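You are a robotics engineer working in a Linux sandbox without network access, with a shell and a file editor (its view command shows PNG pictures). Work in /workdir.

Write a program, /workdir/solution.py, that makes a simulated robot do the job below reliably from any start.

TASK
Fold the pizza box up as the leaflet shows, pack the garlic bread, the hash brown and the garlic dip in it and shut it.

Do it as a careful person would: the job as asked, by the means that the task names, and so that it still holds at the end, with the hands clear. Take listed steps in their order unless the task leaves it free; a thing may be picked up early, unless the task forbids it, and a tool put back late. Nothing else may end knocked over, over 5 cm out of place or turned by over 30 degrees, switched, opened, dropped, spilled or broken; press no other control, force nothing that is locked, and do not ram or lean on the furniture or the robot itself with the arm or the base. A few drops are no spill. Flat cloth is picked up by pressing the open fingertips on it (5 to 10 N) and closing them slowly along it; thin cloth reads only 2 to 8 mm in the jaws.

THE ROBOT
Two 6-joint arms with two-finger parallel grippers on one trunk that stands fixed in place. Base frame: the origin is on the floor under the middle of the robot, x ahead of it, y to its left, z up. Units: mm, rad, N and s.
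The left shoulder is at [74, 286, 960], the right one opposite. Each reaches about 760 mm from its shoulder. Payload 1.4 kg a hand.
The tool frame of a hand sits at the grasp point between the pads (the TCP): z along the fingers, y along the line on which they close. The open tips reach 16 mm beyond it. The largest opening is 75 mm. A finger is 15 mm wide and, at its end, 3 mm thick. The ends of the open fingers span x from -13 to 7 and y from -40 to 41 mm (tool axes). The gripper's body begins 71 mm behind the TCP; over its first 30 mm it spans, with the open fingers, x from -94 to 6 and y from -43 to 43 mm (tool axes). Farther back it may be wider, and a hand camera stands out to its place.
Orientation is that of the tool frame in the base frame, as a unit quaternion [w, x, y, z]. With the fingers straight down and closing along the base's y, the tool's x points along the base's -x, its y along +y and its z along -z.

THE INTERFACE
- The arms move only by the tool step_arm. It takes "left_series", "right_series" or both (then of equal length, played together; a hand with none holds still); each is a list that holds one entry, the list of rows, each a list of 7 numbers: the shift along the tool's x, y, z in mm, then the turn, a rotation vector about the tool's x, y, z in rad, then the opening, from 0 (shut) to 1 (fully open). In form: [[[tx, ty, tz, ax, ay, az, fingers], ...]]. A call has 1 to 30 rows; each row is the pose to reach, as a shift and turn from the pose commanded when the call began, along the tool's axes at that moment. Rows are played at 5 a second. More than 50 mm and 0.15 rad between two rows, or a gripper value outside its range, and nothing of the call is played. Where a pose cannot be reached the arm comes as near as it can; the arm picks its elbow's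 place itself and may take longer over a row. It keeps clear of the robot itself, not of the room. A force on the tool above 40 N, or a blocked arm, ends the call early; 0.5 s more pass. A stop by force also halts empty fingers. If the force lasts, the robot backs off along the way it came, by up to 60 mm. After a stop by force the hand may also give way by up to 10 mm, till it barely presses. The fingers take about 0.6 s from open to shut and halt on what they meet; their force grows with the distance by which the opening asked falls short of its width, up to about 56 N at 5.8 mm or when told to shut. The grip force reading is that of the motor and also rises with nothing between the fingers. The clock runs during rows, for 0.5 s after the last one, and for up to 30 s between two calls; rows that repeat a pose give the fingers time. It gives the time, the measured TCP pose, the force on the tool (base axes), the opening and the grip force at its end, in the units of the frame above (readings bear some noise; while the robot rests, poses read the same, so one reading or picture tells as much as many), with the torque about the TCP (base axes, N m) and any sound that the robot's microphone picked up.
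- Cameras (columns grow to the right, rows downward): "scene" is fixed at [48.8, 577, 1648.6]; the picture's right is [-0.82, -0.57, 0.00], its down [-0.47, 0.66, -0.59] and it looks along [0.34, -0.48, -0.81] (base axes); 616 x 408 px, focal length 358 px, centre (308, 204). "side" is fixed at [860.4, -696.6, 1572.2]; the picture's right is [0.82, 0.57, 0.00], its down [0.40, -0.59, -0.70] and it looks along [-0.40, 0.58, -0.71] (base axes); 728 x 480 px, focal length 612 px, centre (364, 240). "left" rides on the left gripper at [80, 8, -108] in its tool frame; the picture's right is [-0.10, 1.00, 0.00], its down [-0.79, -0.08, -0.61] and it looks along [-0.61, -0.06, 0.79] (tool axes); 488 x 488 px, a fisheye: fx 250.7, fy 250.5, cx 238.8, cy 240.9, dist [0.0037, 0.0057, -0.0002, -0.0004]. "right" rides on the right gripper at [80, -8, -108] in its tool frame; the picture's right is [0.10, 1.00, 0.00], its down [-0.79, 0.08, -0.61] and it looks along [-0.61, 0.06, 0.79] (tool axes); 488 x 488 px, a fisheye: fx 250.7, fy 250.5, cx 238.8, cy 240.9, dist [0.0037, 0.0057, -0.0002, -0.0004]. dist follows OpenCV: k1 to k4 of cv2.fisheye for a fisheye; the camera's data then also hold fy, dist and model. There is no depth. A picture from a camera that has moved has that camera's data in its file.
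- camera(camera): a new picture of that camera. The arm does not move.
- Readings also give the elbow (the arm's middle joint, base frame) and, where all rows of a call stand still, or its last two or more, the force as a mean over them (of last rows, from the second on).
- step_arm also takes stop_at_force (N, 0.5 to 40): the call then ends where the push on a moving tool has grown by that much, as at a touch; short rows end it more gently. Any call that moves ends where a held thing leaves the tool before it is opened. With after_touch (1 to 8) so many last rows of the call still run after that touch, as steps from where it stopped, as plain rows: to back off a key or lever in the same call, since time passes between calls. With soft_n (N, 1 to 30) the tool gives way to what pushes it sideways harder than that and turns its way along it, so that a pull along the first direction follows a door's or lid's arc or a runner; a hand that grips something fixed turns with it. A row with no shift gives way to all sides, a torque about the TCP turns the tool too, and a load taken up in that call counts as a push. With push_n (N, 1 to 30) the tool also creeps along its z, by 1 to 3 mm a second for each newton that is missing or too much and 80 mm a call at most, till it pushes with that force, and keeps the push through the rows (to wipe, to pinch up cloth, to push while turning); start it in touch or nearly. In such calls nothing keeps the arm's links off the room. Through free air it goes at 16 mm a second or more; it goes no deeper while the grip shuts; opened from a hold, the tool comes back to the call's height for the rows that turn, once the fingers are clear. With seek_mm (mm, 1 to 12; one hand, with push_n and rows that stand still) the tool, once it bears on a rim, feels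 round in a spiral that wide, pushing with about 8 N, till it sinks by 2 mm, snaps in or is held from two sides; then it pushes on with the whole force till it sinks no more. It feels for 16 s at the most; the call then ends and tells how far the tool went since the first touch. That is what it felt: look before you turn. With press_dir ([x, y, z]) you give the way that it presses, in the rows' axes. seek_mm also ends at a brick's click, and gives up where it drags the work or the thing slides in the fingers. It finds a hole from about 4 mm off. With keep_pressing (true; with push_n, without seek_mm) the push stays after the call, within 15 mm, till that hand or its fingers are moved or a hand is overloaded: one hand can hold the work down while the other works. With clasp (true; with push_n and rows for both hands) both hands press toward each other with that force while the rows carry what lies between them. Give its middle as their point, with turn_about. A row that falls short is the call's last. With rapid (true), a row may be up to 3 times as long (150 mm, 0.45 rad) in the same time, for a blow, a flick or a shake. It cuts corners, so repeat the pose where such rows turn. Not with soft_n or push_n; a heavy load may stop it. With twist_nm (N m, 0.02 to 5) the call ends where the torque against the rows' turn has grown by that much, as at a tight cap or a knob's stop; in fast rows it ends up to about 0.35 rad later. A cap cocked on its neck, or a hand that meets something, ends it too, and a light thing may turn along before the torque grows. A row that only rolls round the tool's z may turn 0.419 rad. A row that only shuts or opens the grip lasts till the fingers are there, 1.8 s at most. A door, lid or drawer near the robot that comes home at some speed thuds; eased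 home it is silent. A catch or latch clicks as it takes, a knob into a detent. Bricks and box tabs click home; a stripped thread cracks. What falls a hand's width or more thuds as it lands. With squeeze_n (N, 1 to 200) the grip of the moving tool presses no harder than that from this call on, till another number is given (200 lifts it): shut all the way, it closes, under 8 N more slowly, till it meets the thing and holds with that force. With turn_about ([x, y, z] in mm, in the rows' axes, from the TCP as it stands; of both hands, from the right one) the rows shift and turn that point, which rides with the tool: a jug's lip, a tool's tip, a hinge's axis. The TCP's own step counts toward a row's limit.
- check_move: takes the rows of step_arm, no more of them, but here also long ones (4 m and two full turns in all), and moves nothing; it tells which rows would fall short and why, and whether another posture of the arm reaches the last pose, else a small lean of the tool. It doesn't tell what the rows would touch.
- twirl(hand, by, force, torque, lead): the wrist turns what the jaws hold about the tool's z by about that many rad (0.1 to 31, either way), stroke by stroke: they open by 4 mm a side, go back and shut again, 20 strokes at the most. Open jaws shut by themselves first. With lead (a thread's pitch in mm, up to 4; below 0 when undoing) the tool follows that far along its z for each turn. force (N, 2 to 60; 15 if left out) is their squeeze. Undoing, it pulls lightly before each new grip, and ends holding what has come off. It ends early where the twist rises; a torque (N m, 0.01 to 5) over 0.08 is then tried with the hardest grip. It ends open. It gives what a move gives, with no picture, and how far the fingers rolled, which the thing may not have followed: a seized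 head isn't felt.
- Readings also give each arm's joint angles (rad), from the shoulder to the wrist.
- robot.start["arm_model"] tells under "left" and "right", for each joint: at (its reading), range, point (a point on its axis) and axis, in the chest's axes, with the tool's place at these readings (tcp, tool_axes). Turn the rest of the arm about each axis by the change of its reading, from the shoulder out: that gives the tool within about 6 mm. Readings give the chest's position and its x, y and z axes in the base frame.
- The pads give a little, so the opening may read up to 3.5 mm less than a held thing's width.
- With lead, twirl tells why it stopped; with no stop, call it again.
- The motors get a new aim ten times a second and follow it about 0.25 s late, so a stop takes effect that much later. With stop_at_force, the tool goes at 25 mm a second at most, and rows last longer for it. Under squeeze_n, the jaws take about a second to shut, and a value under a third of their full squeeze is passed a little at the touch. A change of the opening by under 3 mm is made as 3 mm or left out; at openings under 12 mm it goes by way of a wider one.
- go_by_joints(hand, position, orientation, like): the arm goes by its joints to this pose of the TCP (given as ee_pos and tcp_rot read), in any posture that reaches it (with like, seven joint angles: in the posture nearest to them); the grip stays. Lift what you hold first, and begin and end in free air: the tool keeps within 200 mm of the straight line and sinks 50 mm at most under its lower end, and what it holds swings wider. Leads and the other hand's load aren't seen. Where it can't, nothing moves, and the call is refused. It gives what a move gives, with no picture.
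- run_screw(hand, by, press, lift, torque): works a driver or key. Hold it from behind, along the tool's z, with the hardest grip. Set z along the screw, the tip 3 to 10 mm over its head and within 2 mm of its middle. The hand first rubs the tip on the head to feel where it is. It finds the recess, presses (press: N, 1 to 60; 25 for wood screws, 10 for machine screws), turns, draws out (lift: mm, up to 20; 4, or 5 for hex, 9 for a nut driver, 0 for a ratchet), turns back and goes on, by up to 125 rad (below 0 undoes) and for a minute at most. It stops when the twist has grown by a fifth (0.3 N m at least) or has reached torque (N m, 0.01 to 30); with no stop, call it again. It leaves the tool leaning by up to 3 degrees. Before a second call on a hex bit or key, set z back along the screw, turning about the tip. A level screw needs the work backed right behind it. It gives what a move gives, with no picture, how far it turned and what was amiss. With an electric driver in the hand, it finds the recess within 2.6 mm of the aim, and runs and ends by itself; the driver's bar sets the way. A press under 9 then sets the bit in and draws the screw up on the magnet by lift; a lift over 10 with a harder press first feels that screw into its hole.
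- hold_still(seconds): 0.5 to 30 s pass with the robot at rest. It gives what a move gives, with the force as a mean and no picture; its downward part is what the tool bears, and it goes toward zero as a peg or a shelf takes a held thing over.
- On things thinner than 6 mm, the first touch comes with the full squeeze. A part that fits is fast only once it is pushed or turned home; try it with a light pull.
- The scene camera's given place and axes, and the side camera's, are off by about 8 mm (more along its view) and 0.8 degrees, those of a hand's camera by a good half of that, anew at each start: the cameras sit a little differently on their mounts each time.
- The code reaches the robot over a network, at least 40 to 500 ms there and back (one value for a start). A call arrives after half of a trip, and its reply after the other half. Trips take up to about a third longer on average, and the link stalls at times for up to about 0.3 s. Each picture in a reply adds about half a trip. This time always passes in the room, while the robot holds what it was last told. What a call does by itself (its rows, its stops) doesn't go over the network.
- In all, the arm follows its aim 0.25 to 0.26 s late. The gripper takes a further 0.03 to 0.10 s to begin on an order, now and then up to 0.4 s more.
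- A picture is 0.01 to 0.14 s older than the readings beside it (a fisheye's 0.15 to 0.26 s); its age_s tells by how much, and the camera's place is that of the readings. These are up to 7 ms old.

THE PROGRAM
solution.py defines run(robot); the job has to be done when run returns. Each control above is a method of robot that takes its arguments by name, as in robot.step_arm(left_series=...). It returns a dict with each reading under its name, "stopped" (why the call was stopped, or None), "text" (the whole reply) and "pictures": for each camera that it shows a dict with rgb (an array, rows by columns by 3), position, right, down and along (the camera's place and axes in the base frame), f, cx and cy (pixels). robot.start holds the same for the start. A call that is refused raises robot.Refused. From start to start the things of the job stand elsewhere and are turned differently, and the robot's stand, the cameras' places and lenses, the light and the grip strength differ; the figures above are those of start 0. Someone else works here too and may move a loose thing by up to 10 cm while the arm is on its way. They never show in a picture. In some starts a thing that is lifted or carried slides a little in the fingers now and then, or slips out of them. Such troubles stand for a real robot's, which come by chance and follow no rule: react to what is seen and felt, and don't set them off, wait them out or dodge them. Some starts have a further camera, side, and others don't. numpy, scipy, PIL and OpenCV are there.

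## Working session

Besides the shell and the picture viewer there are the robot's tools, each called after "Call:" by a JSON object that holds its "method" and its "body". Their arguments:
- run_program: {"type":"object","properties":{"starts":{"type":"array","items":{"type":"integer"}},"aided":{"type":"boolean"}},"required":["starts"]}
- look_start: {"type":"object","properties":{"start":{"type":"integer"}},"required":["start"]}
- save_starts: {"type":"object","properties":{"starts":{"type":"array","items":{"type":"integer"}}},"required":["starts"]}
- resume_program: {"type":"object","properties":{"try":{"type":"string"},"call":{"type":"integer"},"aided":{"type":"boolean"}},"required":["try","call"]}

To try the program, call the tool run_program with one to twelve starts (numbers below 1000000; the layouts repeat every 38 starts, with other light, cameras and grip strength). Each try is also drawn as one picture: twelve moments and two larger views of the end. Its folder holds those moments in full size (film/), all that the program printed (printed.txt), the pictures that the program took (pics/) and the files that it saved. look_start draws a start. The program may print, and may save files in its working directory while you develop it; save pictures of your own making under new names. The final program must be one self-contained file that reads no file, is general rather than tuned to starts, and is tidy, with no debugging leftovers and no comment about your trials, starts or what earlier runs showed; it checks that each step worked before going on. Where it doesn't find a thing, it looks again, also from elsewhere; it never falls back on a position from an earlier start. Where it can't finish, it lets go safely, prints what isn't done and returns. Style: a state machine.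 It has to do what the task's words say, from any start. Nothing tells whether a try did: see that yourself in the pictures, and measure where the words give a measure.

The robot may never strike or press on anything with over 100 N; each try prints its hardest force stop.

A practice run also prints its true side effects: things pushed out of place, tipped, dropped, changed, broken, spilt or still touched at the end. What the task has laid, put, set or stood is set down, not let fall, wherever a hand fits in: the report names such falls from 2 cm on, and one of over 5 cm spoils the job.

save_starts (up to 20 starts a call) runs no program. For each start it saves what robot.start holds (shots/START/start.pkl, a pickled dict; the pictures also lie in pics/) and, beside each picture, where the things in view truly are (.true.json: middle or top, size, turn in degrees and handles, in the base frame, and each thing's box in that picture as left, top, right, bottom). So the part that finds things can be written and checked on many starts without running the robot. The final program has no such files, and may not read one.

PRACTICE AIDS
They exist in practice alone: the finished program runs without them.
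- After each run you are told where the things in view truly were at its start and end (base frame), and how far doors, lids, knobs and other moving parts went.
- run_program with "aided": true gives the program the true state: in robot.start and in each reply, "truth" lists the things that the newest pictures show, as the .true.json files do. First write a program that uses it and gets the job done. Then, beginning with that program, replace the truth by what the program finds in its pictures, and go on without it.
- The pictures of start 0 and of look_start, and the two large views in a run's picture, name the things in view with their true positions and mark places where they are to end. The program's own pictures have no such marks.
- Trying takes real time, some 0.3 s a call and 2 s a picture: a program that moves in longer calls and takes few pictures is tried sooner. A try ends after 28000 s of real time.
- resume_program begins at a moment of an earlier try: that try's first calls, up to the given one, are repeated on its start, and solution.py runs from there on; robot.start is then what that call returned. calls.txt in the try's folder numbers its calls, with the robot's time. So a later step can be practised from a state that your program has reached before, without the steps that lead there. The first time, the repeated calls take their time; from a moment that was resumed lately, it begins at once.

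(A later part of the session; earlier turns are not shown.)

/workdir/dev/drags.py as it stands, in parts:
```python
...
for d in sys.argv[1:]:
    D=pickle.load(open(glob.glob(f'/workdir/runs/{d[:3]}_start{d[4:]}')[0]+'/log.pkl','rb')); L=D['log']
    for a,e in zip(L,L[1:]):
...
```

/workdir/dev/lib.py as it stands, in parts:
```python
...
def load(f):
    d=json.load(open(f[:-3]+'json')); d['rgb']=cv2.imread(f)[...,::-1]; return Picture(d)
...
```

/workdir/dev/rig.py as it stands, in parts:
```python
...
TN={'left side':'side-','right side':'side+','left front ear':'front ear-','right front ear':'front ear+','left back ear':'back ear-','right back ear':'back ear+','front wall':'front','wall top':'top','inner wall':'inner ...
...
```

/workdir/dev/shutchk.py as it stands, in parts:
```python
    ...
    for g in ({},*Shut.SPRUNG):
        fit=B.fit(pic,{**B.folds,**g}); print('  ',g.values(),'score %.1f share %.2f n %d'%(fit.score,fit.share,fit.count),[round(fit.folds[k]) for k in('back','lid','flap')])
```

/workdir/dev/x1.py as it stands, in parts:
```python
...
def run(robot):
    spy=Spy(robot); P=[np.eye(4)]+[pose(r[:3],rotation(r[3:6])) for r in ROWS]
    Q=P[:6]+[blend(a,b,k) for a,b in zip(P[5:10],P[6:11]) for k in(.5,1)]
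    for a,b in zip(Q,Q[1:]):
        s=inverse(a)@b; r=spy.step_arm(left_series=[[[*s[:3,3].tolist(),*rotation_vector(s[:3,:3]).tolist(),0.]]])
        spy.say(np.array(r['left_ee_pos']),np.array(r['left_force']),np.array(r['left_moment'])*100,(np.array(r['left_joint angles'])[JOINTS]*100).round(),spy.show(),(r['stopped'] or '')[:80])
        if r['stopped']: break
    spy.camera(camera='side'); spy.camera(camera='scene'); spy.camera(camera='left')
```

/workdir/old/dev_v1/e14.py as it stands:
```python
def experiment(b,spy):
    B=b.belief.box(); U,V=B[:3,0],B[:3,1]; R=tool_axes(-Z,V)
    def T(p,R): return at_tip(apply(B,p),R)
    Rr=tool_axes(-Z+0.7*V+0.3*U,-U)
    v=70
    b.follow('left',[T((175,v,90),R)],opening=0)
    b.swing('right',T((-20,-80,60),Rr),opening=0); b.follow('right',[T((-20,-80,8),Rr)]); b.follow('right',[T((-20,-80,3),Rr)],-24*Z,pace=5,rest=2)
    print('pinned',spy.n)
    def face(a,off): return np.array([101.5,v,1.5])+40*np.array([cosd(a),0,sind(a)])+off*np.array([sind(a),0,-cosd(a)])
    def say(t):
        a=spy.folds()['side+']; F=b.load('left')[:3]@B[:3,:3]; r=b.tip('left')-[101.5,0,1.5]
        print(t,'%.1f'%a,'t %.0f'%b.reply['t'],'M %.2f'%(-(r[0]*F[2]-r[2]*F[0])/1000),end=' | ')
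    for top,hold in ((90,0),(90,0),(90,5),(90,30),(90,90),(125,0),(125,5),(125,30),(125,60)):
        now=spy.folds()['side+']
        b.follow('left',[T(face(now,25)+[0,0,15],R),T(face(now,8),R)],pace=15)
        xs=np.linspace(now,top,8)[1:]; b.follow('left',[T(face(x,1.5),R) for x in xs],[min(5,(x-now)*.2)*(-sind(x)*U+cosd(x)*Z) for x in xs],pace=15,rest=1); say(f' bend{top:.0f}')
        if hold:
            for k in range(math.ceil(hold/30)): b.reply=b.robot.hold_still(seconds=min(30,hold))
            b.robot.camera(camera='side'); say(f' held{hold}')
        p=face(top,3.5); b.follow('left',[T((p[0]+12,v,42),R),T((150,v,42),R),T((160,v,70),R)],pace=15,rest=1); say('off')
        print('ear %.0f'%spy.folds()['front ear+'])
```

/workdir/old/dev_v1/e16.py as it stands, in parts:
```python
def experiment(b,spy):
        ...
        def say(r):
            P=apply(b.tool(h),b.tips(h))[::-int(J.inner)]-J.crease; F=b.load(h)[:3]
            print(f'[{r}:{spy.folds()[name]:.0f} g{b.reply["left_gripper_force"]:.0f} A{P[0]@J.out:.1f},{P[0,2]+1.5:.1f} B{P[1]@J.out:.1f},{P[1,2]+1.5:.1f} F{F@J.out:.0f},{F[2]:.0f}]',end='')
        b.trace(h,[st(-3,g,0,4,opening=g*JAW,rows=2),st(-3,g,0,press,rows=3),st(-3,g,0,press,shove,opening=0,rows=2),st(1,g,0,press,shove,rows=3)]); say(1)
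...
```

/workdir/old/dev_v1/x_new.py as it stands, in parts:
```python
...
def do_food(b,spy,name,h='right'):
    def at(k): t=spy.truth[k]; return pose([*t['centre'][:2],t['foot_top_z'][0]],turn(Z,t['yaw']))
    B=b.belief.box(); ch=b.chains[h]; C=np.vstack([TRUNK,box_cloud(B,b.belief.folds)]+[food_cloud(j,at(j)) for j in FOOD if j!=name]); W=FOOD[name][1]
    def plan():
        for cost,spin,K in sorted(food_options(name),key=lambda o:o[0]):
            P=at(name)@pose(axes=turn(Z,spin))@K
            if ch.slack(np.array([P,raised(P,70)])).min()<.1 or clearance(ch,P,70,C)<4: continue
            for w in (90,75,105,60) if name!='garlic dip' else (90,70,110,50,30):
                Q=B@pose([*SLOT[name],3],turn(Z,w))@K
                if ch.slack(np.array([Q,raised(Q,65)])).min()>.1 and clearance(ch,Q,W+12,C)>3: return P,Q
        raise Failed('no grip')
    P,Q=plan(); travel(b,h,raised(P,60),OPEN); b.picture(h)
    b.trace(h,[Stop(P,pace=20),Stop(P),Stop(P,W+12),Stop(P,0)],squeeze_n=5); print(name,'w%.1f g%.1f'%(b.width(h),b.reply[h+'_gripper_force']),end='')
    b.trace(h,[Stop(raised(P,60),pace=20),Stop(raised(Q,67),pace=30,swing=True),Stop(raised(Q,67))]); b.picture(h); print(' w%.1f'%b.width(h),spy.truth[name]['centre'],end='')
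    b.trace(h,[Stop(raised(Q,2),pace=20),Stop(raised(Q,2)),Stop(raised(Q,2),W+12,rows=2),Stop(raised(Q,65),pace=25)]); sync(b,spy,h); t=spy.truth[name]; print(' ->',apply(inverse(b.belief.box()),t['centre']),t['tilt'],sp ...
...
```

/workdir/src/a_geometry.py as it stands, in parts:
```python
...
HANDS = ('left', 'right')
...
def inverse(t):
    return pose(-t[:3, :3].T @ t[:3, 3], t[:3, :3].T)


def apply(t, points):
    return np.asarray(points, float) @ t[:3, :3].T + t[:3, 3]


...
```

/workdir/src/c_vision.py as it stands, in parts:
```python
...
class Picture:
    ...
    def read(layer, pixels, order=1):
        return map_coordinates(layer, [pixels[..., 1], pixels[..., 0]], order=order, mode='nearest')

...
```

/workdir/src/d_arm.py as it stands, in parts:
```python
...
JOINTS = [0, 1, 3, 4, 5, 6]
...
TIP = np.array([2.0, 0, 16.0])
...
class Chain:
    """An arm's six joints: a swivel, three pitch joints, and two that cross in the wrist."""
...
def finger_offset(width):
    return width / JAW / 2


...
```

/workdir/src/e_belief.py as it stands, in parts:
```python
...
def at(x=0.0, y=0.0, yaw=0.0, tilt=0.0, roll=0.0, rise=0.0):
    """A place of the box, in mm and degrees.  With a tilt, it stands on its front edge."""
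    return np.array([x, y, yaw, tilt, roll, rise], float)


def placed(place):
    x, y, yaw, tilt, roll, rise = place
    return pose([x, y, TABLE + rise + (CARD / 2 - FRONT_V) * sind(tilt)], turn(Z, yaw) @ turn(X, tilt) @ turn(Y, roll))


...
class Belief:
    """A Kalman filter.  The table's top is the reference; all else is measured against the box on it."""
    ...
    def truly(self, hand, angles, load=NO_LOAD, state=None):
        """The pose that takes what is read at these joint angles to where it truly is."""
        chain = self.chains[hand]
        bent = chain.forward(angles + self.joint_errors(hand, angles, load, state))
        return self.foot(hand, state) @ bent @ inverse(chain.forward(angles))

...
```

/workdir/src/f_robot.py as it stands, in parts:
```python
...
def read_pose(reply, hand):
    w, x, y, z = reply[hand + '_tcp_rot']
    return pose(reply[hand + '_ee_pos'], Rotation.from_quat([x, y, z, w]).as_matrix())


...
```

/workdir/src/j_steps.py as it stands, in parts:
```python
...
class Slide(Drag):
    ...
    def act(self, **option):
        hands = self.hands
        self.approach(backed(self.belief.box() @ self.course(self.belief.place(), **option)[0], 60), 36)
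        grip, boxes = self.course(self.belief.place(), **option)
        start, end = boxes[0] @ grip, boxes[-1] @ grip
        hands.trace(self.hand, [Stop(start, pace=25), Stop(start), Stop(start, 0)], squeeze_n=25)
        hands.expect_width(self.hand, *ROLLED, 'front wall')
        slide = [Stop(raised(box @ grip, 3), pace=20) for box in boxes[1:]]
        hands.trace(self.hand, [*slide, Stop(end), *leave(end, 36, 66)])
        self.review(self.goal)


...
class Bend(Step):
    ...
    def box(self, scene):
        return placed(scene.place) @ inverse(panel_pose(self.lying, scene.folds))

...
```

Call:
{"method": "run_program", "body": {"starts": [155,176,207,264], "aided": true}}

```text
start 155: the program ran to its end; ended at 840 s after 347 calls; force stops 0; side effects: none; picture: runs/072_start155/film.png
truly, at the start (base frame, mm): pizza box middle [490.0, 150.0, 741.0], turned 30.0 degrees; garlic bread middle [703.0, -275.0, 760.0], turned -115.0 degrees; pizza box inside top [489.0, 152.0, 743.0], turned 30.0 degrees; hash brown middle [629.0, -223.0, 759.0], turned -125.0 degrees; garlic dip middle [546.0, -201.0, 764.0], turned -107.0 degrees; pizza box left side middle [381.0, 88.0, 741.0], turned to 0.0 degrees (shut 90.0, open 0.0); pizza box left back ear middle [317.0, 201.0, 741.0], turned to 0.0 degrees (shut 90.0, open 0.0); pizza box back wall middle [425.0, 264.0, 741.0], turned to -0.0 degrees (shut 90.0, open 0.0); pizza box left front ear middle [446.0, -27.0, 741.0], turned to -0.0 degrees (shut 90.0, open 0.0); pizza box left lid wing middle [261.0, 319.0, 741.0], turned to 0.0 degrees (shut 90.0, open 0.0); pizza box front wall middle [554.0, 36.0, 741.0], turned to -0.0 degrees (shut 90.0, open 0.0); pizza box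 lid middle [363.0, 373.0, 741.0], turned to 0.0 degrees (shut 90.0, open 0.0); pizza box wall top middle [568.0, 13.0, 741.0], turned to 0.0 degrees (shut 90.0, open 0.0); pizza box inner wall middle [581.0, -11.0, 741.0], turned to 0.0 degrees (shut 90.0, open 0.0); pizza box right side middle [599.0, 212.0, 741.0], turned to 0.0 degrees (shut 90.0, open 0.0); pizza box right back ear middle [535.0, 325.0, 741.0], turned to 0.0 degrees (shut 90.0, open 0.0)
truly, at the end (base frame, mm): pizza box middle [363.0, 122.0, 741.0], turned -15.0 degrees; garlic bread middle [402.0, 111.0, 753.0], turned -94.0 degrees; pizza box inside top [364.0, 123.0, 743.0], turned -15.0 degrees; hash brown middle [333.0, 173.0, 752.0], turned -105.0 degrees; garlic dip middle [312.0, 96.0, 757.0], turned -13.0 degrees; pizza box left back ear middle [318.0, 241.0, 766.0], turned to 89.5 degrees (shut 90.0, open 0.0); pizza box back wall middle [391.0, 226.0, 766.0], turned to 87.5 degrees (shut 90.0, open 0.0); pizza box left lid wing middle [271.0, 151.0, 767.0], turned to 91.8 degrees (shut 90.0, open 0.0); pizza box left side middle [265.0, 148.0, 766.0], turned to 89.6 degrees (shut 90.0, open 0.0); pizza box right back ear middle [462.0, 202.0, 766.0], turned to 89.5 degrees (shut 90.0, open 0.0); pizza box lid middle [365.0, 129.0, 786.0], turned to 94.4 degrees (shut 90.0, open 0.0)
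truly, parts that move: pizza box left side turns from 90 (shut) to 0 (open) degrees: 0 at the start, -0.2 to 133.5 on the way, 89.6 at the end; pizza box left back ear turns from 90 (shut) to 0 (open) degrees: 0 at the start, -0.7 to 138.4 on the way, 89.5 at the end; pizza box back wall turns from 90 (shut) to 0 (open) degrees: -0 at the start, -0.7 to 89.8 on the way, 87.5 at the end; pizza box left front ear turns from 90 (shut) to 0 (open) degrees: -0 at the start, -0 to 149.1 on the way, 89.6 at the end; pizza box left lid wing turns from 90 (shut) to 0 (open) degrees: 0 at the start, 0 to 154.3 on the way, 91.8 at the end; pizza box front wall turns from 90 (shut) to 0 (open) degrees: -0 at the start, -2.4 to 90.5 on the way, 89.4 at the end; pizza box lid turns from 90 (shut) to 0 (open) degrees: 0 at the start, -0.1 to 94.4 on the way, 94.4 at the end; pizza box wall top turns from 90 (shut) to 0 (open) degrees: 0 at the start, 0 to 97.4 on the way, 86.5 at the end
The box is folded, packed and shut.

start 176: the program ran to its end; ended at 562 s after 208 calls; force stops 1, the hardest at 40 N; side effects: none; picture: runs/072_start176/film.png
truly, at the start (base frame, mm): pizza box middle [325.0, 222.0, 741.0], turned 1.0 degrees; garlic bread middle [385.0, -100.0, 760.0], turned -4.0 degrees; pizza box inside top [325.0, 224.0, 743.0], turned 1.0 degrees; hash brown middle [363.0, -188.0, 759.0], turned -14.0 degrees; garlic dip middle [371.0, -273.0, 764.0], turned 4.0 degrees; order board middle [373.0, -184.0, 745.0], turned -8.0 degrees; pizza box inner wall middle [327.0, 37.0, 741.0], turned to 0.0 degrees (shut 90.0, open 0.0); pizza box front wall middle [326.0, 91.0, 741.0], turned to -0.0 degrees (shut 90.0, open 0.0); pizza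 box wall top middle [327.0, 64.0, 741.0], turned to 0.0 degrees (shut 90.0, open 0.0); pizza box left front ear middle [201.0, 88.0, 741.0], turned to -0.0 degrees (shut 90.0, open 0.0); pizza box left side middle [199.0, 221.0, 741.0], turned to 0.0 degrees (shut 90.0, open 0.0); pizza box right front ear middle [452.0, 91.0, 741.0], turned to -0.0 degrees (shut 90.0, open 0.0); pizza box right side middle [450.0, 224.0, 741.0], turned to 0.0 degrees (shut 90.0, open 0.0); pizza box back wall middle [323.0, 353.0, 741.0], turned to -0.0 degrees (shut 90.0, open 0.0); pizza box left back ear middle [198.0, 351.0, 741.0], turned to 0.0 degrees (shut 90.0, open 0.0); pizza box right back ear middle [448.0, 354.0, 741.0], turned to 0.0 degrees (shut 90.0, open 0.0)
truly, at the end (base frame, mm): pizza box middle [362.0, 161.0, 742.0], turned -7.0 degrees; garlic bread middle [385.0, -100.0, 760.0], turned -4.0 degrees; pizza box inside top [363.0, 162.0, 743.0], turned -7.0 degrees; hash brown middle [363.0, -188.0, 759.0], turned -14.0 degrees; garlic dip middle [371.0, -273.0, 764.0], turned 4.0 degrees; pizza box left lid wing middle [277.0, 432.0, 742.0], turned to 1.4 degrees (shut 90.0, open 0.0); pizza box lid middle [392.0, 415.0, 741.0], turned to 0.0 degrees (shut 90.0, open 0.0); pizza box lid flap middle [406.0, 536.0, 742.0], turned to 0.4 degrees (shut 90.0, open 0.0); pizza box left back ear middle [295.0, 284.0, 769.0], turned to 64.8 degrees (shut 90.0, open 0.0); pizza box back wall middle [377.0, 291.0, 742.0], turned to -0.0 degrees (shut 90.0, open 0.0); order board middle [373.0, -184.0, 745.0], turned -8.0 degrees; pizza box right lid wing middle [507.0, 405.0, 742.0], turned to 1.2 degrees (shut 90.0, open 0.0); pizza box right back ear middle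 [450.0, 260.0, 766.0], turned to 78.3 degrees (shut 90.0, open 0.0); pizza box left side middle [258.0, 173.0, 765.0], turned to 80.8 degrees (shut 90.0, open 0.0)
truly, parts that move: pizza box inner wall turns from 90 (shut) to 0 (open) degrees: 0 at the start, 0 to 105.2 on the way, 60.6 at the end; pizza box front wall turns from 90 (shut) to 0 (open) degrees: -0 at the start, -1.8 to 90.5 on the way, 52.1 at the end; pizza box wall top turns from 90 (shut) to 0 (open) degrees: 0 at the start, 0 to 97.6 on the way, 50.8 at the end; pizza box left front ear turns from 90 (shut) to 0 (open) degrees: -0 at the start, -0 to 148.3 on the way, 88.1 at the end; pizza box left side turns from 90 (shut) to 0 (open) degrees: 0 at the start, -0.1 to 133.6 on the way, 80.8 at the end; pizza box right front ear turns from 90 (shut) to 0 (open) degrees: -0 at the start, -38.5 to 148.3 on the way, 89.6 at the end; pizza box right side turns from 90 (shut) to 0 (open) degrees: 0 at the start, -0.1 to 150.4 on the way, 89.7 at the end; pizza box back wall turns from 90 (shut) to 0 (open) degrees: -0 at the start, -1.1 to 3.1 on the way, -0 at the end
roll the front wall over: the right hand does not hold the rolled front wall (opening 13 mm)
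Giving up: the right arm stopped: stopped in row 2 (right hand): the force on the tool passed its limit at 40 N (the readings are from after the stop); the commanded pose is now the measured one.  Not done: roll the front wall over, press the tabs home, raise the back wall, take the box up, fold the first wing, fold the second wing, put the box down, fold the flap, set the box ready, pack the garlic bread, pack the hash brown, pack the garlic dip, shut the lid.

start 207: the program ran to its end; ended at 194 s after 90 calls; force stops 0; side effects: none; picture: runs/072_start207/film.png
truly, at the start (base frame, mm): pizza box middle [363.0, 249.0, 741.0], turned -5.0 degrees; garlic bread middle [362.0, -241.0, 760.0], turned -176.0 degrees; pizza box inside top [364.0, 251.0, 743.0], turned -5.0 degrees; hash brown middle [373.0, -151.0, 759.0], turned 174.0 degrees; garlic dip middle [353.0, -68.0, 764.0], turned -168.0 degrees; pizza box front wall middle [352.0, 119.0, 741.0], turned to -0.0 degrees (shut 90.0, open 0.0); pizza box wall top middle [349.0, 91.0, 741.0], turned to -0.0 degrees (shut 90.0, open 0.0); pizza box inner wall middle [347.0, 65.0, 741.0], turned to 0.0 degrees (shut 90.0, open 0.0); pizza box left front ear middle [226.0, 128.0, 741.0], turned to 0.0 degrees (shut 90.0, open 0.0); pizza box left side middle [238.0, 260.0, 741.0], turned to 0.0 degrees (shut 90.0, open 0.0); pizza box right front ear middle [476.0, 106.0, 741.0], turned to -0.0 degrees (shut 90.0, open 0.0); pizza box right side middle [489.0, 238.0, 741.0], turned to 0.0 degrees (shut 90.0, open 0.0); order board middle [363.0, -156.0, 745.0], turned 180.0 degrees; pizza box back wall middle [375.0, 379.0, 741.0], turned to -0.0 degrees (shut 90.0, open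 0.0); pizza box left back ear middle [250.0, 390.0, 741.0], turned to 0.0 degrees (shut 90.0, open 0.0); pizza box right back ear middle [500.0, 367.0, 741.0], turned to 0.0 degrees (shut 90.0, open 0.0)
truly, at the end (base frame, mm): pizza box middle [347.0, 325.0, 742.0], turned -2.0 degrees; garlic bread middle [362.0, -241.0, 760.0], turned -176.0 degrees; pizza box inside top [347.0, 327.0, 743.0], turned -2.0 degrees; hash brown middle [373.0, -151.0, 759.0], turned 174.0 degrees; garlic dip middle [353.0, -68.0, 764.0], turned -168.0 degrees; pizza box left back ear middle [226.0, 460.0, 742.0], turned to 0.3 degrees (shut 90.0, open 0.0); pizza box back wall middle [351.0, 456.0, 742.0], turned to -0.0 degrees (shut 90.0, open 0.0); pizza box left lid wing middle [240.0, 589.0, 742.0], turned to 0.0 degrees (shut 90.0, open 0.0); pizza box left side middle [221.0, 329.0, 742.0], turned to 0.0 degrees (shut 90.0, open 0.0); pizza box lid middle [356.0, 581.0, 741.0], turned to 0.0 degrees (shut 90.0, open 0.0); pizza box right back ear middle [477.0, 451.0, 742.0], turned to 0.1 degrees (shut 90.0, open 0.0); pizza box right lid wing middle [472.0, 580.0, 742.0], turned to 0.0 degrees (shut 90.0, open 0.0); pizza box lid flap middle [360.0, 702.0, 741.0], turned to 0.0 degrees (shut 90.0, open 0.0); order board middle [363.0, -156.0, 745.0], turned 180.0 degrees; pizza box left front ear middle [217.0, 197.0, 745.0], turned to 6.9 degrees (shut 90.0, open 0.0); pizza box right side middle [472.0, 321.0, 742.0], turned to 0.1 degrees (shut 90.0, open 0.0)
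truly, parts that move: pizza box front wall turns from 90 (shut) to 0 (open) degrees: -0 at the start, -0 to 0.1 on the way, -0 at the end; pizza box wall top turns from 90 (shut) to 0 (open) degrees: -0 at the start, -0 to 0.1 on the way, 0.1 at the end; pizza box inner wall turns from 90 (shut) to 0 (open) degrees: 0 at the start, 0 to 0 on the way, 0 at the end; pizza box left front ear turns from 90 (shut) to 0 (open) degrees: 0 at the start, 0 to 8.4 on the way, 6.9 at the end; pizza box left side turns from 90 (shut) to 0 (open) degrees: 0 at the start, 0 to 0.1 on the way, 0 at the end; pizza box right front ear turns from 90 (shut) to 0 (open) degrees: -0 at the start, -0 to 0.1 on the way, 0.1 at the end; pizza box right side turns from 90 (shut) to 0 (open) degrees: 0 at the start, 0 to 0.1 on the way, 0.1 at the end; pizza box back wall turns from 90 (shut) to 0 (open) degrees: -0 at the start, -0 to -0 on the way, -0 at the end
start the near side: the left arm stopped: stopped in row 5 (left hand): the held thing left the tool; the commanded pose is now the measured one
lift the near ear: there is no room for the hands
lift the near ear: there is no room for the hands
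lift the near ear: there is no room for the hands
lift the near ear: there is no room for the hands
Giving up: cannot lift the near ear.  Not done: lift the near ear, start the near side, lift the far ear, start the far side, fold the far side, fold the near side, fold the far front ear, fold the near front ear, fold the far back ear, fold the near back ear, raise the front wall, crease the rim, roll the front wall over, press the tabs home, raise the back wall, take the box up, fold the first wing, fold the second wing, put the box down, fold the flap, set the box ready, pack the garlic bread, pack the hash brown, pack the garlic dip, shut the lid.

start 264: the program ran to its end; ended at 854 s after 324 calls; force stops 0; side effects: none; picture: runs/072_start264/film.png
truly, at the start (base frame, mm): pizza box middle [475.0, 244.0, 741.0], turned 7.0 degrees; garlic bread middle [599.0, -79.0, 760.0], turned -37.0 degrees; pizza box inside top [475.0, 246.0, 743.0], turned 7.0 degrees; hash brown middle [533.0, -141.0, 759.0], turned -47.0 degrees; garlic dip middle [494.0, -217.0, 764.0], turned -29.0 degrees; pizza box left side middle [350.0, 229.0, 741.0], turned to 0.0 degrees (shut 90.0, open 0.0); pizza box left front ear middle [366.0, 97.0, 741.0], turned to -0.0 degrees (shut 90.0, open 0.0); pizza box front wall middle [491.0, 114.0, 741.0], turned to -0.0 degrees (shut 90.0, open 0.0); pizza box left back ear middle [335.0, 358.0, 741.0], turned to 0.0 degrees (shut 90.0, open 0.0); pizza box wall top middle [494.0, 87.0, 741.0], turned to 0.0 degrees (shut 90.0, open 0.0); pizza box inner wall middle [497.0, 60.0, 741.0], turned to 0.0 degrees (shut 90.0, open 0.0); pizza box back wall middle [459.0, 374.0, 741.0], turned to -0.0 degrees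 (shut 90.0, open 0.0); pizza box right side middle [600.0, 259.0, 741.0], turned to 0.0 degrees (shut 90.0, open 0.0); pizza box right front ear middle [615.0, 128.0, 741.0], turned to 0.0 degrees (shut 90.0, open 0.0); pizza box left lid wing middle [328.0, 488.0, 741.0], turned to 0.0 degrees (shut 90.0, open 0.0); pizza box right back ear middle [584.0, 388.0, 741.0], turned to 0.0 degrees (shut 90.0, open 0.0)
truly, at the end (base frame, mm): pizza box middle [377.0, 143.0, 741.0], turned -15.0 degrees; garlic bread middle [420.0, 135.0, 753.0], turned 60.0 degrees; pizza box inside top [377.0, 145.0, 743.0], turned -15.0 degrees; hash brown middle [351.0, 203.0, 752.0], turned 75.0 degrees; garlic dip middle [328.0, 115.0, 757.0], turned 67.0 degrees; pizza box left back ear middle [332.0, 263.0, 766.0], turned to 89.4 degrees (shut 90.0, open 0.0); pizza box back wall middle [405.0, 247.0, 766.0], turned to 88.1 degrees (shut 90.0, open 0.0); pizza box left lid wing middle [285.0, 172.0, 767.0], turned to 91.3 degrees (shut 90.0, open 0.0); pizza box left side middle [279.0, 170.0, 766.0], turned to 89.5 degrees (shut 90.0, open 0.0); pizza box lid middle [379.0, 150.0, 786.0], turned to 93.7 degrees (shut 90.0, open 0.0); pizza box right back ear middle [476.0, 224.0, 766.0], turned to 89.4 degrees (shut 90.0, open 0.0)
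truly, parts that move: pizza box left side turns from 90 (shut) to 0 (open) degrees: 0 at the start, 0 to 133.1 on the way, 89.5 at the end; pizza box left front ear turns from 90 (shut) to 0 (open) degrees: -0 at the start, -0 to 149 on the way, 89.6 at the end; pizza box front wall turns from 90 (shut) to 0 (open) degrees: -0 at the start, -2.3 to 90.6 on the way, 89.4 at the end; pizza box left back ear turns from 90 (shut) to 0 (open) degrees: 0 at the start, -0.5 to 137.7 on the way, 89.4 at the end; pizza box wall top turns from 90 (shut) to 0 (open) degrees: 0 at the start, 0 to 97.8 on the way, 87.7 at the end; pizza box inner wall turns from 90 (shut) to 0 (open) degrees: 0 at the start, 0 to 109.9 on the way, 91.4 at the end; pizza box back wall turns from 90 (shut) to 0 (open) degrees: -0 at the start, -0.5 to 90 on the way, 88.1 at the end; pizza box right side turns from 90 (shut) to 0 (open) degrees: 0 at the start, -0.1 to 150.5 on the way, 89.5 at the end
The box is folded, packed and shut.
```

```bash
cd /workdir; dev/lg 072_207 | cut -c1-190; dev/lg 072_176 "raise the front" | cut -c1-200
```

```text
== survey #1 @0 t=0
   ->  box 363 249 -5 0
   room 211.0 [620.  252.    9.3] [ 374.2 -148.7  -86.2] [12.7  4.3] [12.3  5. ] [9.7 4.7]
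== lift the near ear #1 @41 t=72
   plan LiftEar 1 0 at [400. 330.   8.   0.] m10
   plan LiftEar 1 0  m9
   width ear 64.4 [-0.5  0.5 20.2] off [ 0. -4. -1.]  box 391 320 7 0
   look @56 left ok 0.79 126 [6.8 3.5 0.6] fe- 17/8
   -> fe-=8 box 393 329 6 0
== start the near side #1 @56 t=108
   plan StartSide -1 64 (-60, 0) at [380. 330.   0.   0.] m10
   plan StartSide -1 64 (-60, 0)  m5
   width side- 41.1 [ 0.6  0.1 -0.2] off [ 1.4  0.4 -1.3] fe-=8 box 365 326 2 0
   FAIL the left arm stopped: stopped in row 5 (left hand): the held thing left the tool; the commanded pose is now the measured one | fe-=7 box 349 325 -2 0
   look @71 left ok 0.75 187 [9.9 3.6 0.7] s- 7/0 fe- 17/7
   -> fe-=7 box 347 325 -2 0
== lift the near ear #2 @71 t=142
   plan LiftEar NONE 4s
   FAIL there is no room for the hands | fe-=7 box 347 325 -2 0
   look @75 left ok 0.79 192 [10.   4.1  0.5] s- 6/0
   -> fe-=7 box 347 325 -2 0
== lift the near ear #3 @75 t=155
   plan LiftEar NONE 5s
   FAIL there is no room for the hands | fe-=7 box 347 325 -2 0
   look @79 left ok 0.81 199 [9.9 3.9 0.6] s- 7/0
   -> fe-=7 box 347 325 -2 0
== lift the near ear #4 @79 t=166
   plan LiftEar NONE 5s
   FAIL there is no room for the hands | fe-=7 box 347 325 -2 0
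   -> fe-=7 box 347 325 -2 0
== lift the near ear #5 @83 t=178
   plan LiftEar NONE 4s
   FAIL there is no room for the hands | fe-=7 box 347 325 -2 0
   look @87 left ok 0.80 194 [9.8 4.7 0.7] s- 6/0
   -> fe-=7 box 347 325 -2 0
== lift the near ear #6 @87 t=189
END t=194 fe-=7 box 347 325 -2 0 [  34.7 -565.1   20. ] [  42.6 -474.8   19. ] [  19.7 -392.6   24. ]
== raise the front wall #1 @146 t=397
   plan RaiseFront -1 1 -65  m8
   width side wall 2.2 [0.4 0.7 0.3] off [ 0.6  1.7 -1.2] s-=84 s+=90 fe-=87 fe+=88 be-=81 be+=80 box 407 282 -6 0
   look @154 right ok 0.56 101 wide [-3.9  1.4 -1.1]
   width front 2.5 [-0.6 -1.5  0.7] off [ 0.2 -2.  -0.6] s-=79 s+=90 fe-=87 fe+=88 be-=81 be+=80 front=14 top=3 back=3 box 411 285 -7 17
   width front 2.5 [ 0.6 -1.7  3.3] off [ 2.2 -3.4 -2.3] s-=79 s+=90 fe-=87 fe+=89 be-=81 be+=80 front=81 top=3 box 407 288 -7 0
   -> s-=79 s+=90 fe-=87 fe+=88 be-=81 be+=80 front=44 box 407 288 -7 0
== crease the rim #1 @163 t=440
   plan CreaseRim 1 -45 (-25, -65, -6) at [385. 215.   0.   0.] m10
   plan CreaseRim 1 -45 (-25, -65, -6)  m10
   width top 2.5 [ 0.  -0.6 -0.3] off [ 0.1  0.3 -1.5] s-=79 s+=90 fe-=87 fe+=88 be-=80 be+=80 front=42 box 384 218 -1 0
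   width top 2.2 [1.  0.9 8.2] off [ 1.2 12.  -7.9] s-=79 s+=90 fe-=87 fe+=88 be-=80 be+=80 front=12 top=96 inner=3 box 362 166 -8 0
   -> s-=79 s+=90 fe-=87 fe+=88 be-=80 be+=80 front=24 top=55 box 358 157 -7 0
== roll the front wall over #1 @180 t=490
   plan RollFront -1 -1 55 at [362. 185.  -6.   0.] m10
   plan RollFront -1 -1 55  m10
   width side wall 2.2 [-0.1  1.   1. ] off [ 0.1 -3.2  0.7] s-=84 s+=90 fe-=87 fe+=88 be-=80 be+=80 front=24 top=55 box 364 184 -6 0
   look @196 right ok 0.52 79 wide [-2.3 -0.2 -0. ]
   width rolled front wall 12.9 [-0.5  0.1 18.7] off [0.  1.8 1.9] s-=91 s+=90 fe-=90 fe+=90 be-=80 be+=79 front=90 top=70 inner=105 box 362 186 -6 0
   FAIL the right hand does not hold the rolled front wall (opening 13 mm) | s-=91 s+=90 fe-=90 fe+=90 be-=80 be+=79 front=90 top=70 inner=105 box 362 186 -6 0
END t=561 s-=81 s+=90 fe-=88 fe+=90 be-=65 be+=78 front=52 top=51 inner=61 box 362 161 -7 0 [  54.6 -256.3   20. ] [  43.5 -346.3   19. ] [  61.8 -429.7   24. ]
```

```bash
cd /workdir && cat dev/calls.py dev/tip.py; python3 dev/calls.py 072_176 190 208 'side-,side+,front ear-,front ear+,front,top,inner' 2>&1 | cut -c1-220; python3 dev/tip.py 072_176 196 207
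```

```text
import sys,pickle,glob,numpy as np
np.set_printoptions(suppress=True,precision=1,linewidth=200)
r,s=sys.argv[1].split('_'); a,b=int(sys.argv[2]),int(sys.argv[3])
f=(glob.glob(f'/workdir/runs/{r}_start{s}/log.pkl') or glob.glob(f'/workdir/runs/{r}*/log.pkl'))[0]
TN={'left side':'s-','right side':'s+','left front ear':'fe-','right front ear':'fe+','left back ear':'be-','right back ear':'be+','front wall':'front','wall top':'top','inner wall':'inner','back wall':'back','lid':'lid','lid flap':'flap','left lid wing':'w-','right lid wing':'w+'}
names=sys.argv[4].split(',') if len(sys.argv)>4 else list(TN.values())
for e in pickle.load(open(f,'rb'))['log']:
    if a<=e['n']<=b:
        kw,R,T=e['kw'],e['reply'],e['true']; h='left' if 'left_series' in kw else 'right' if 'right_series' in kw else None
        s=' '.join('%s=%.0f'%(v,T['pizza box '+k]['now']) for k,v in TN.items() if v in names and 'pizza box '+k in T)
        B=T.get('pizza box'); s+=' box %.0f %.0f %.0f %.1f %.0f'%(*B['centre'],B['yaw'],B['tilt']) if B else ''
        print(e['n'],'t%.0f'%R.get('t',0),e['name'],kw.get('camera',''),*((h,len(kw[h+'_series'][0]),np.array(R[h+'_ee_pos']).round(),'w%.1f'%R[h+'_gripper_width'],np.array(R[h+'_force'])) if h else ()),s,'STOP' if R.get('stopped') else '')
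"""tip.py run_start from to : believed fingertip (middle) in the believed box frame, and ordered one"""
exec(open('/workdir/dev/lib.py').read())
r,s=sys.argv[1].split('_'); a,b=int(sys.argv[2]),int(sys.argv[3])
D=pickle.load(open((glob.glob(f'/workdir/runs/{r}_start{s}/log.pkl') or glob.glob(f'/workdir/runs/{r}*/log.pkl'))[0],'rb'))
ch={k:Chain(D['model'][k],np.array([0,0,960.])) for k in HANDS}; B=Belief(ch)
for e in D['log']:
    if a<=e['n']<=b and e['name']!='camera':
        L=[l for l in D['looks'] if l['n']>e['n']]; P=[l for l in D['looks'] if l['n']<e['n']][-1]
        B.state=(L[0] if L else P)['state'].copy(); R=e['reply']; T=e['true']['pizza box']; out=[]
        box=placed(at(*(np.r_[T['centre'][:2],T['yaw']]+P['err'])))
        for h in HANDS:
            if h+'_series' in e['kw'] or e['name']=='hold_still':
                ang=np.array(R[h+'_joint angles'])[JOINTS]; load=np.r_[R[h+'_force'],R[h+'_moment']]
                t=inverse(box)@B.truly(h,ang,load)@read_pose(R,h); t0=inverse(box)@B.truly(h,ang)@read_pose(R,h)
                out+=[h,apply(t,TIP),'unloaded',apply(t0,TIP),'z',np.round(t[:3,2],2).tolist(),'w%.1f'%R[h+'_gripper_width'],box[:3,:3].T@load[:3]]
        print(e['n'],*out)
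190 t516 hold_still  front=24 top=55 inner=1 box 361 185 741 -6.0 0 
191 t0 camera left front=24 top=55 inner=1 box 361 185 741 -6.0 0 
192 t520 step_arm  left 5 [264. 250. 780.] w2.2 [-0.1  1.   1. ] front=24 top=55 inner=1 box 364 184 742 -6.0 0 
193 t522 step_arm  left 6 [267. 251. 780.] w2.2 [ 0.2 -0.6  0.2] front=24 top=55 inner=1 box 363 184 742 -6.0 0 
194 t526 step_arm  right 15 [325. -33. 803.] w58.0 [-0.9  0.3  1.1] front=24 top=55 inner=1 box 363 185 742 -6.0 0 
195 t528 hold_still  front=24 top=55 inner=1 box 363 185 742 -6.0 0 
196 t0 camera right front=24 top=55 inner=1 box 363 185 742 -6.0 0 
197 t533 step_arm  right 11 [337.  92. 781.] w52.1 [-0.5 -0.9  3.4] front=90 top=96 inner=8 box 363 185 742 -6.0 0 
198 t536 step_arm  right 10 [334.  87. 780.] w21.6 [-0.1  1.   4.8] front=90 top=98 inner=59 box 362 181 742 -7.0 0 
199 t539 step_arm  right 7 [335.  91. 780.] w18.2 [ 0.5 -1.6  4.4] front=90 top=86 inner=76 box 362 183 742 -7.0 0 
200 t542 step_arm  right 7 [335.  92. 782.] w15.4 [-0.7 -2.3  1.6] front=90 top=78 inner=88 box 362 185 742 -6.0 0 
201 t544 step_arm  right 7 [336.  92. 782.] w13.4 [ 0.  -3.7  0. ] front=90 top=72 inner=98 box 362 186 742 -6.0 0 
202 t547 step_arm  right 7 [335.  91. 783.] w11.8 [-0.7 -3.7  1.6] front=90 top=70 inner=103 box 362 186 742 -6.0 0 
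203 t550 step_arm  right 11 [337.  90. 762.] w12.9 [-0.5  0.1 18.7] front=90 top=70 inner=105 box 362 186 742 -6.0 0 
204 t552 step_arm  right 7 [337.  88. 763.] w32.5 [1.3 2.5 1.8] front=90 top=70 inner=105 box 362 186 741 -6.0 0 STOP
205 t556 step_arm  right 17 [ 252. -402.  997.] w75.0 [1.3 0.3 0.7] front=52 top=51 inner=61 box 363 161 744 -7.0 1 
206 t559 step_arm  left 12 [ 250.  485. 1000.] w75.0 [-0.5 -0.3 -0.8] front=52 top=51 inner=61 box 362 161 742 -7.0 0 
207 t561 hold_still  front=52 top=51 inner=61 box 362 161 742 -7.0 0 
208 t0 camera scene front=52 top=51 inner=61 box 362 161 742 -7.0 0 
197 right [-17.  -91.5  28.3] unloaded [-16.7 -92.2  27.3] z [-0.0, 0.62, -0.78] w52.1 [-0.4 -0.9  3.4]
198 right [-14.4 -98.9  22.6] unloaded [ -14.  -101.2   21.5] z [-0.02, -0.03, -1.0] w21.6 [-0.2  1.   4.8]
199 right [-14.  -98.1  23.2] unloaded [-14.2 -99.2  22.2] z [-0.01, 0.01, -1.0] w18.2 [ 0.7 -1.5  4.4]
200 right [-15.8 -99.7  24.2] unloaded [-15.2 -99.9  23.7] z [-0.02, 0.02, -1.0] w15.4 [-0.5 -2.4  1.6]
201 right [ -14.7 -101.5   23.2] unloaded [ -14.9 -100.8   23.2] z [-0.01, 0.02, -1.0] w13.4 [ 0.4 -3.7  0. ]
202 right [ -15.  -101.9   24.6] unloaded [ -14.9 -101.2   24.3] z [-0.01, 0.01, -1.0] w11.8 [-0.3 -3.8  1.6]
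203 right [ -13.8 -101.5    6.9] unloaded [ -12.6 -103.3    3.4] z [-0.01, 0.01, -1.0] w12.9 [-0.5  0.  18.7]
204 right [ -11.6 -103.6    4.9] unloaded [ -12.  -105.1    4.5] z [0.01, 0.0, -1.0] w32.5 [1.  2.6 1.8]
205 right [ -43.  -570.7  241.7] unloaded [ -43.7 -570.8  241.8] z [0.0, -0.0, -1.0] w75.0 [1.3 0.5 0.7]
206 left [-151.1  304.6  243.6] unloaded [-150.9  304.8  243.6] z [0.0, -0.02, -1.0] w75.0 [-0.5 -0.4 -0.8]
207 left [-151.2  305.   243.7] unloaded [-150.9  304.8  243.6] z [0.0, -0.02, -1.0] w75.0 [-0.5  0.4  0.1] right [ -43.1 -570.5  241.9] unloaded [ -42.7 -570.6  241.8] z [-0.0, -0.0, -1.0] w75.0 [-0.6  0.1  0.8]
```

```bash
cd /workdir && for r in 072_155 072_264; do dev/lg $r | sed 's/ s-=.*front=/ front=/' | grep -E "==|FAIL|look|rolled|SOUND|width top" | cut -c1-150; done
```

```text
== survey #1 @0 t=0
== lift the near ear #1 @41 t=61
== lift the near ear #2 @50 t=86
== start the near side #1 @58 t=104
== lift the far ear #1 @73 t=146
== start the far side #1 @87 t=178
== fold the far side #1 @96 t=201
== fold the near side #1 @107 t=243
== fold the far front ear #1 @118 t=272
== fold the near front ear #1 @127 t=299
== fold the far back ear #1 @142 t=337
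== fold the near back ear #1 @157 t=371
== raise the front wall #1 @172 t=405
== crease the rim #1 @195 t=452
   look @199 right ok 0.54 137 wide [ 5.5 -4.4 -1. ]
   width top 2.4 [ 0.3 -0.8  0.5] off [-0.6 -0.6 -0.4] front=37 box 383 261 -7 0
   width top 2.4 [ 0.2  1.7 10.2] off [  0.4  16.4 -10.3] front=16 top=88 inner=7 box 364 180 -14 1
== roll the front wall over #1 @205 t=478
   SOUND @228 heard: click, click
   width rolled front wall 9.3 [-0.5  0.3 17. ] off [-3.6 -1.8  5.9] front=90 top=83 inner=97 box 412 161 -14 0
== press the tabs home #1 @232 t=535
== raise the back wall #1 @241 t=557
== take the box up #1 @250 t=581
== fold the first wing #1 @254 t=590
== fold the second wing #1 @265 t=628
== put the box down #1 @276 t=666
   look @282 left ok 0.50 86 wide [ 5.6 -7.5 -0.8]
== fold the flap #1 @282 t=682
   look @285 left ok 0.58 91 [ 4.6 -7.6 -0.6] lid 3/8
   look @289 left ok 0.58 95 [ 3.  -8.6 -0.3] inner 87/93
   look @292 left ok 0.50 86 wide [ 5.7 -7.7 -0.4] inner 87/93
== set the box ready #1 @298 t=726
== pack the garlic bread #1 @298 t=726
== pack the hash brown #1 @309 t=751
== pack the garlic dip #1 @319 t=772
   look @326 right ok 0.56 118 wide [ 4.  -4.  -0.4] inner 87/93
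== shut the lid #1 @329 t=793
   look @333 right ok 0.67 191 [ 6.  -5.  -0.4] top 92/86 inner 87/93
   look @344 right ok 0.72 118 [ 5.7 -3.9 -0.7] be+ 89/82 top 92/86 inner 87/93
== survey #1 @0 t=0
== lift the near ear #1 @41 t=70
== start the near side #1 @50 t=95
== lift the far ear #1 @65 t=134
   look @79 left ok 0.70 68 [-3.1  2.4 -0.3] fe+ 18/8
== start the far side #1 @79 t=169
   look @82 left ok 0.61 65 [-3.2  2.3 -0.6] fe+ 16/8
   look @88 left ok 0.68 58 [-4.5  1.8  0.2] fe+ 13/8
== fold the far side #1 @88 t=193
== fold the near side #1 @99 t=234
== fold the far front ear #1 @110 t=267
== fold the near front ear #1 @119 t=299
== fold the far back ear #1 @128 t=329
== fold the near back ear #1 @143 t=366
== raise the front wall #1 @158 t=404
== crease the rim #1 @181 t=456
   width top 2.6 [-0.4  0.2 -0.5] off [-0.  -0.4 -1.4] front=44 box 406 278 -8 0
   width top 2.2 [0.5 1.8 8.6] off [  8.7 -15.   -9.1] front=13 top=94 inner=4 box 391 194 -14 0
== roll the front wall over #1 @191 t=483
   look @207 right ok 0.52 90 wide [-6.3  0.7 -0.7]
   SOUND @212 heard: click, click
   width rolled front wall 9.3 [-1.2 -1.1 13.7] off [-0.9 -2.4  1.5] front=90 top=84 inner=97 box 422 181 -22 0
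== press the tabs home #1 @216 t=543
== raise the back wall #1 @225 t=567
== take the box up #1 @234 t=593
== fold the first wing #1 @238 t=603
== fold the second wing #1 @249 t=642
== put the box down #1 @260 t=683
== fold the flap #1 @266 t=700
   look @269 left ok 0.49 78 wide [-3.3 -1.6 -0.1]
== set the box ready #1 @275 t=730
== pack the garlic bread #1 @275 t=730
== pack the hash brown #1 @286 t=756
== pack the garlic dip #1 @296 t=780
== shut the lid #1 @306 t=802
   look @321 right ok 0.68 114 [-5.6  1.4 -0.5] be+ 89/82
```

```bash
cd /workdir && cat > dev/ears.py <<'P'
exec(open('/workdir/dev/lib.py').read())
for d in sys.argv[1:]:
    D=pickle.load(open(glob.glob(f'/workdir/runs/{d[:3]}_start{d[4:]}')[0]+'/log.pkl','rb')); L=D['log']
    ch={k:Chain(D['model'][k],np.array([0,0,960.])) for k in HANDS}; B=Belief(ch)
    for i,e in enumerate(L):
        if e['state'].startswith('lift') and e['kw'].get('squeeze_n')==8 and L[i-1]['name']=='camera':
            ear='pizza box %s front ear'%('left' if 'near' in e['state'] else 'right'); P=[l for l in D['looks'] if l['n']<e['n']][-1]; N=[l for l in D['looks'] if l['n']>e['n']][0]
            B.state=N['state'].copy(); T0=L[i-1]['true']['pizza box']; print(d,e['n'],e['state'],'share %.2f n %d'%(P['share'],P['count']),'err',P['err'],'-> %.0f'%N['true'][TN[ear[10:]]])
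            j=i
            while L[j]['name']=='step_arm':
                x=L[j]; R=x['reply']; T=x['true']['pizza box']; box=placed(at(*(np.r_[T['centre'][:2],T['yaw']]+P['err'])))
                ang=np.array(R['left_joint angles'])[JOINTS]; load=np.r_[R['left_force'],R['left_moment']]; t=inverse(box)@B.truly('left',ang,load)@read_pose(R,'left'); w=R['left_gripper_width']
                tips=sorted([apply(t,TIP+s*finger_offset(w)*Y) for s in(-1,1)],key=lambda p:p[1])
                print('     ',x['n'],len(x['kw']['left_series'][0]),'ear %.0f'%x['true'][ear]['now'],'w%.1f g%.1f'%(w,R['left_gripper_force']),'B',tips[0],'A',tips[1],'F',box[:3,:3].T@load[:3],'moved',np.subtract(T['centre'],T0['centre'])[:2],'%.0f'%(T['yaw']-T0['yaw']),(R['stopped'] or '')[:50]); j+=1
P
python3 dev/ears.py 072_207 072_264 072_155 072_176 070_98 070_117
```

```text
072_207 52 lift the near ear share 0.80 n 133 err [7.4 5.7 0.3] -> 8
      52 12 ear 0 w64.4 g7.6 B [-122.3 -162.7    0.3] A [-122.4  -96.4    3. ] F [-0.4  0.6 20.2] moved [ 0. -1.] 0 
      53 9 ear 8 w42.8 g0.2 B [-119.1 -137.1   31.7] A [-118.7 -102.9    3.8] F [0.9 0.  4.7] moved [2. 6.] -1 
      54 9 ear 8 w74.6 g0.1 B [-124.3 -168.1   58.4] A [-125.6  -91.2   58.3] F [-0.3  0.3 -0.3] moved [2. 8.] -1 
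072_264 46 lift the near ear share 0.86 n 134 err [-3.7  2.7 -0.1] -> 17
      46 12 ear 0 w65.3 g11.7 B [-122.6 -162.8    1.2] A [-122.3  -95.5    3.9] F [-0.3  0.1 17.9] moved [ 0. -1.] 0 
      47 9 ear 43 w55.4 g6.0 B [-121.9 -144.9   43.5] A [-121.4 -102.4    5.4] F [-1.3 -3.5 10.4] moved [1. 5.] 0 
      48 9 ear 17 w74.9 g0.0 B [-122.5 -166.2   57.9] A [-123.6  -89.    58. ] F [-0.4  1.8  0.6] moved [1. 6.] -1 
072_264 75 lift the far ear share 0.74 n 78 err [-3.3  2.9 -0.2] -> 8
      75 12 ear 0 w67.2 g8.8 B [ 122.4 -164.3    1.2] A [122.7 -95.1   3.8] F [-0.3 -0.6 18.8] moved [ 0. -1.] 0 
      76 9 ear 10 w10.9 g0.1 B [ 123.2 -112.3   12.3] A [ 123.5 -103.5    5.4] F [-3.3 -1.4  6.5] moved [1. 1.] 0 
      77 9 ear 8 w74.6 g0.1 B [ 121.1 -167.2   58.8] A [122.7 -90.3  58.5] F [-0.6  0.5  0.1] moved [-1.  7.] 1 
072_155 46 lift the near ear share 0.71 n 79 err [ 1.4 -5.6 -0.4] -> 6
      46 12 ear 0 w61.5 g7.6 B [-121.  -161.1    0.5] A [-121.1  -97.7    3.4] F [-0.2 -0.6 17.5] moved [ 0. -1.] 0 
      47 9 ear 6 w37.2 g0.0 B [-121.  -133.1   29.1] A [-121.8 -103.8    4.3] F [ 2.  -4.4  9.1] moved [-4.  4.] -1 
      48 9 ear 6 w75.0 g0.1 B [-116.  -168.8   58.9] A [-118.9  -91.5   59.2] F [-0.1  1.8  0.7] moved [-5.  6.] -2 
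072_155 54 lift the near ear share 0.58 n 62 err [ 2.3 -8.1  0.2] -> 22
      54 12 ear 6 w60.0 g8.5 B [-123.5 -156.7    0.8] A [-122.7  -94.9    3.6] F [ 0.2 -0.5 18.9] moved [ 1. -2.] 1 
      55 9 ear 51 w53.4 g9.1 B [-123.  -141.2   41.3] A [-122.6 -100.     4.7] F [ 1.2 -3.7 12.2] moved [-3.  3.] 0 
      56 9 ear 22 w75.0 g0.2 B [-121.9 -165.1   58.3] A [-121.9  -87.8   57.9] F [-0.1 -0.2 -0.8] moved [-4.  5.] 0 
072_155 83 lift the far ear share 0.69 n 74 err [ 6.4 -5.5 -0.1] -> 18
      83 12 ear 0 w60.6 g11.4 B [ 119.7 -161.9    1.8] A [119.6 -99.5   4.3] F [-1.7 -1.2 20.5] moved [ 1. -1.] 0 
      84 9 ear 46 w56.1 g4.9 B [ 121.4 -145.9   46.6] A [ 120.9 -104.2    6.6] F [-2.1 -3.7 14.5] moved [1. 1.] 0 
      85 9 ear 18 w75.0 g0.2 B [ 121.9 -161.6   58.8] A [122.  -84.2  58.7] F [-1.3  1.  -0.1] moved [0. 3.] 0 
072_176 52 lift the near ear share 0.79 n 122 err [ 2.  -2.7  0.2] -> 17
      52 12 ear 0 w64.7 g4.8 B [-124.2 -161.4    1.3] A [-123.1  -94.8    3.9] F [ 0.8 -0.9 19.6] moved [ 0. -1.] 1 
      53 9 ear 44 w54.6 g9.9 B [-122.3 -145.2   44.8] A [-122.1 -103.8    6.6] F [-1.2 -3.1 14.1] moved [1. 4.] 0 
      54 9 ear 17 w75.0 g0.1 B [-124.  -163.8   58.3] A [-123.6  -86.5   58.2] F [-0.6  0.2  0.7] moved [1. 5.] 0 
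072_176 75 lift the far ear share 0.71 n 75 err [ 0.2 -2.6 -0.7] -> 19
      75 12 ear 0 w60.8 g11.8 B [ 124.3 -161.3    1.2] A [124.1 -98.7   3.6] F [-1.  -1.  19.1] moved [ 0. -1.] 0 
      76 9 ear 46 w54.3 g14.1 B [ 126.6 -143.6   45.5] A [ 126.6 -102.7    7.2] F [ 2.2 -1.  15.6] moved [0. 1.] 0 
      77 9 ear 19 w75.0 g0.1 B [ 123.1 -161.9   57.5] A [123.3 -84.5  57.3] F [-1.3  0.3 -0.6] moved [-2.  3.] 0 
070_98 38 lift the near ear share 0.73 n 123 err [-3.6 -0.6 -0.3] -> 17
      38 12 ear 0 w64.1 g5.9 B [-122.2 -163.     1.1] A [-122.3  -97.     3.8] F [ 0.5  0.1 21.7] moved [ 0. -2.] 0 
      39 9 ear 44 w55.2 g6.2 B [-122.6 -145.8   44.5] A [-122.2 -103.8    6.1] F [-0.7 -4.5 11.3] moved [1. 6.] 0 
      40 9 ear 17 w74.9 g0.1 B [-125.1 -166.7   58.8] A [-124.8  -89.5   58.9] F [-1.8  1.4  0.7] moved [0. 8.] 0 
070_98 59 lift the far ear share 0.67 n 72 err [-5.  -1.7 -0.8] -> 18
      59 12 ear 0 w64.6 g9.4 B [ 122.7 -162.9    1.4] A [122.7 -96.4   4.3] F [-1.5  0.6 19.3] moved [ 0. -1.] 0 
      60 9 ear 44 w55.7 g5.6 B [ 126.5 -145.8   45.6] A [ 126.6 -103.5    6.7] F [ 0.2 -4.2 11.3] moved [-1.  3.] 0 
      61 9 ear 18 w74.9 g0.0 B [ 124.8 -163.8   58.8] A [124.9 -86.6  58.3] F [ 2.1 -0.8 -0.3] moved [-2.  4.] 0 
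070_117 34 lift the near ear share 0.67 n 71 err [ 5.5 -0.7 -0.4] -> 17
      34 12 ear 0 w64.1 g5.2 B [-120.9 -162.3    1.4] A [-121.4  -96.3    4.4] F [-1.1  2.5 17.6] moved [ 0. -1.] 0 
      35 9 ear 44 w55.1 g5.3 B [-122.1 -146.    43. ] A [-122.  -103.8    5. ] F [ 0.5 -4.1 11.6] moved [-3.  4.] -1 
      36 9 ear 17 w75.0 g0.0 B [-116.8 -168.8   57.9] A [-119.5  -91.5   58.1] F [-0.6  1.8 -1.3] moved [-4.  6.] -2 
070_117 55 lift the far ear share 0.63 n 65 err [ 7.8 -0.2 -0.3] -> 18
      55 12 ear 0 w67.3 g8.6 B [ 123.7 -165.     1.7] A [123.6 -95.7   4.6] F [ 1.  -0.2 18.1] moved [0. 0.] 0 
      56 9 ear 45 w54.9 g10.7 B [ 125.9 -146.1   46.4] A [ 125.9 -104.8    7.6] F [ 2.9 -3.  13.9] moved [0. 4.] 0 
      57 9 ear 18 w74.8 g0.0 B [ 122.9 -163.1   59.5] A [122.9 -86.   59.3] F [-2.2  0.1  0.5] moved [-1.  5.] 0 
```

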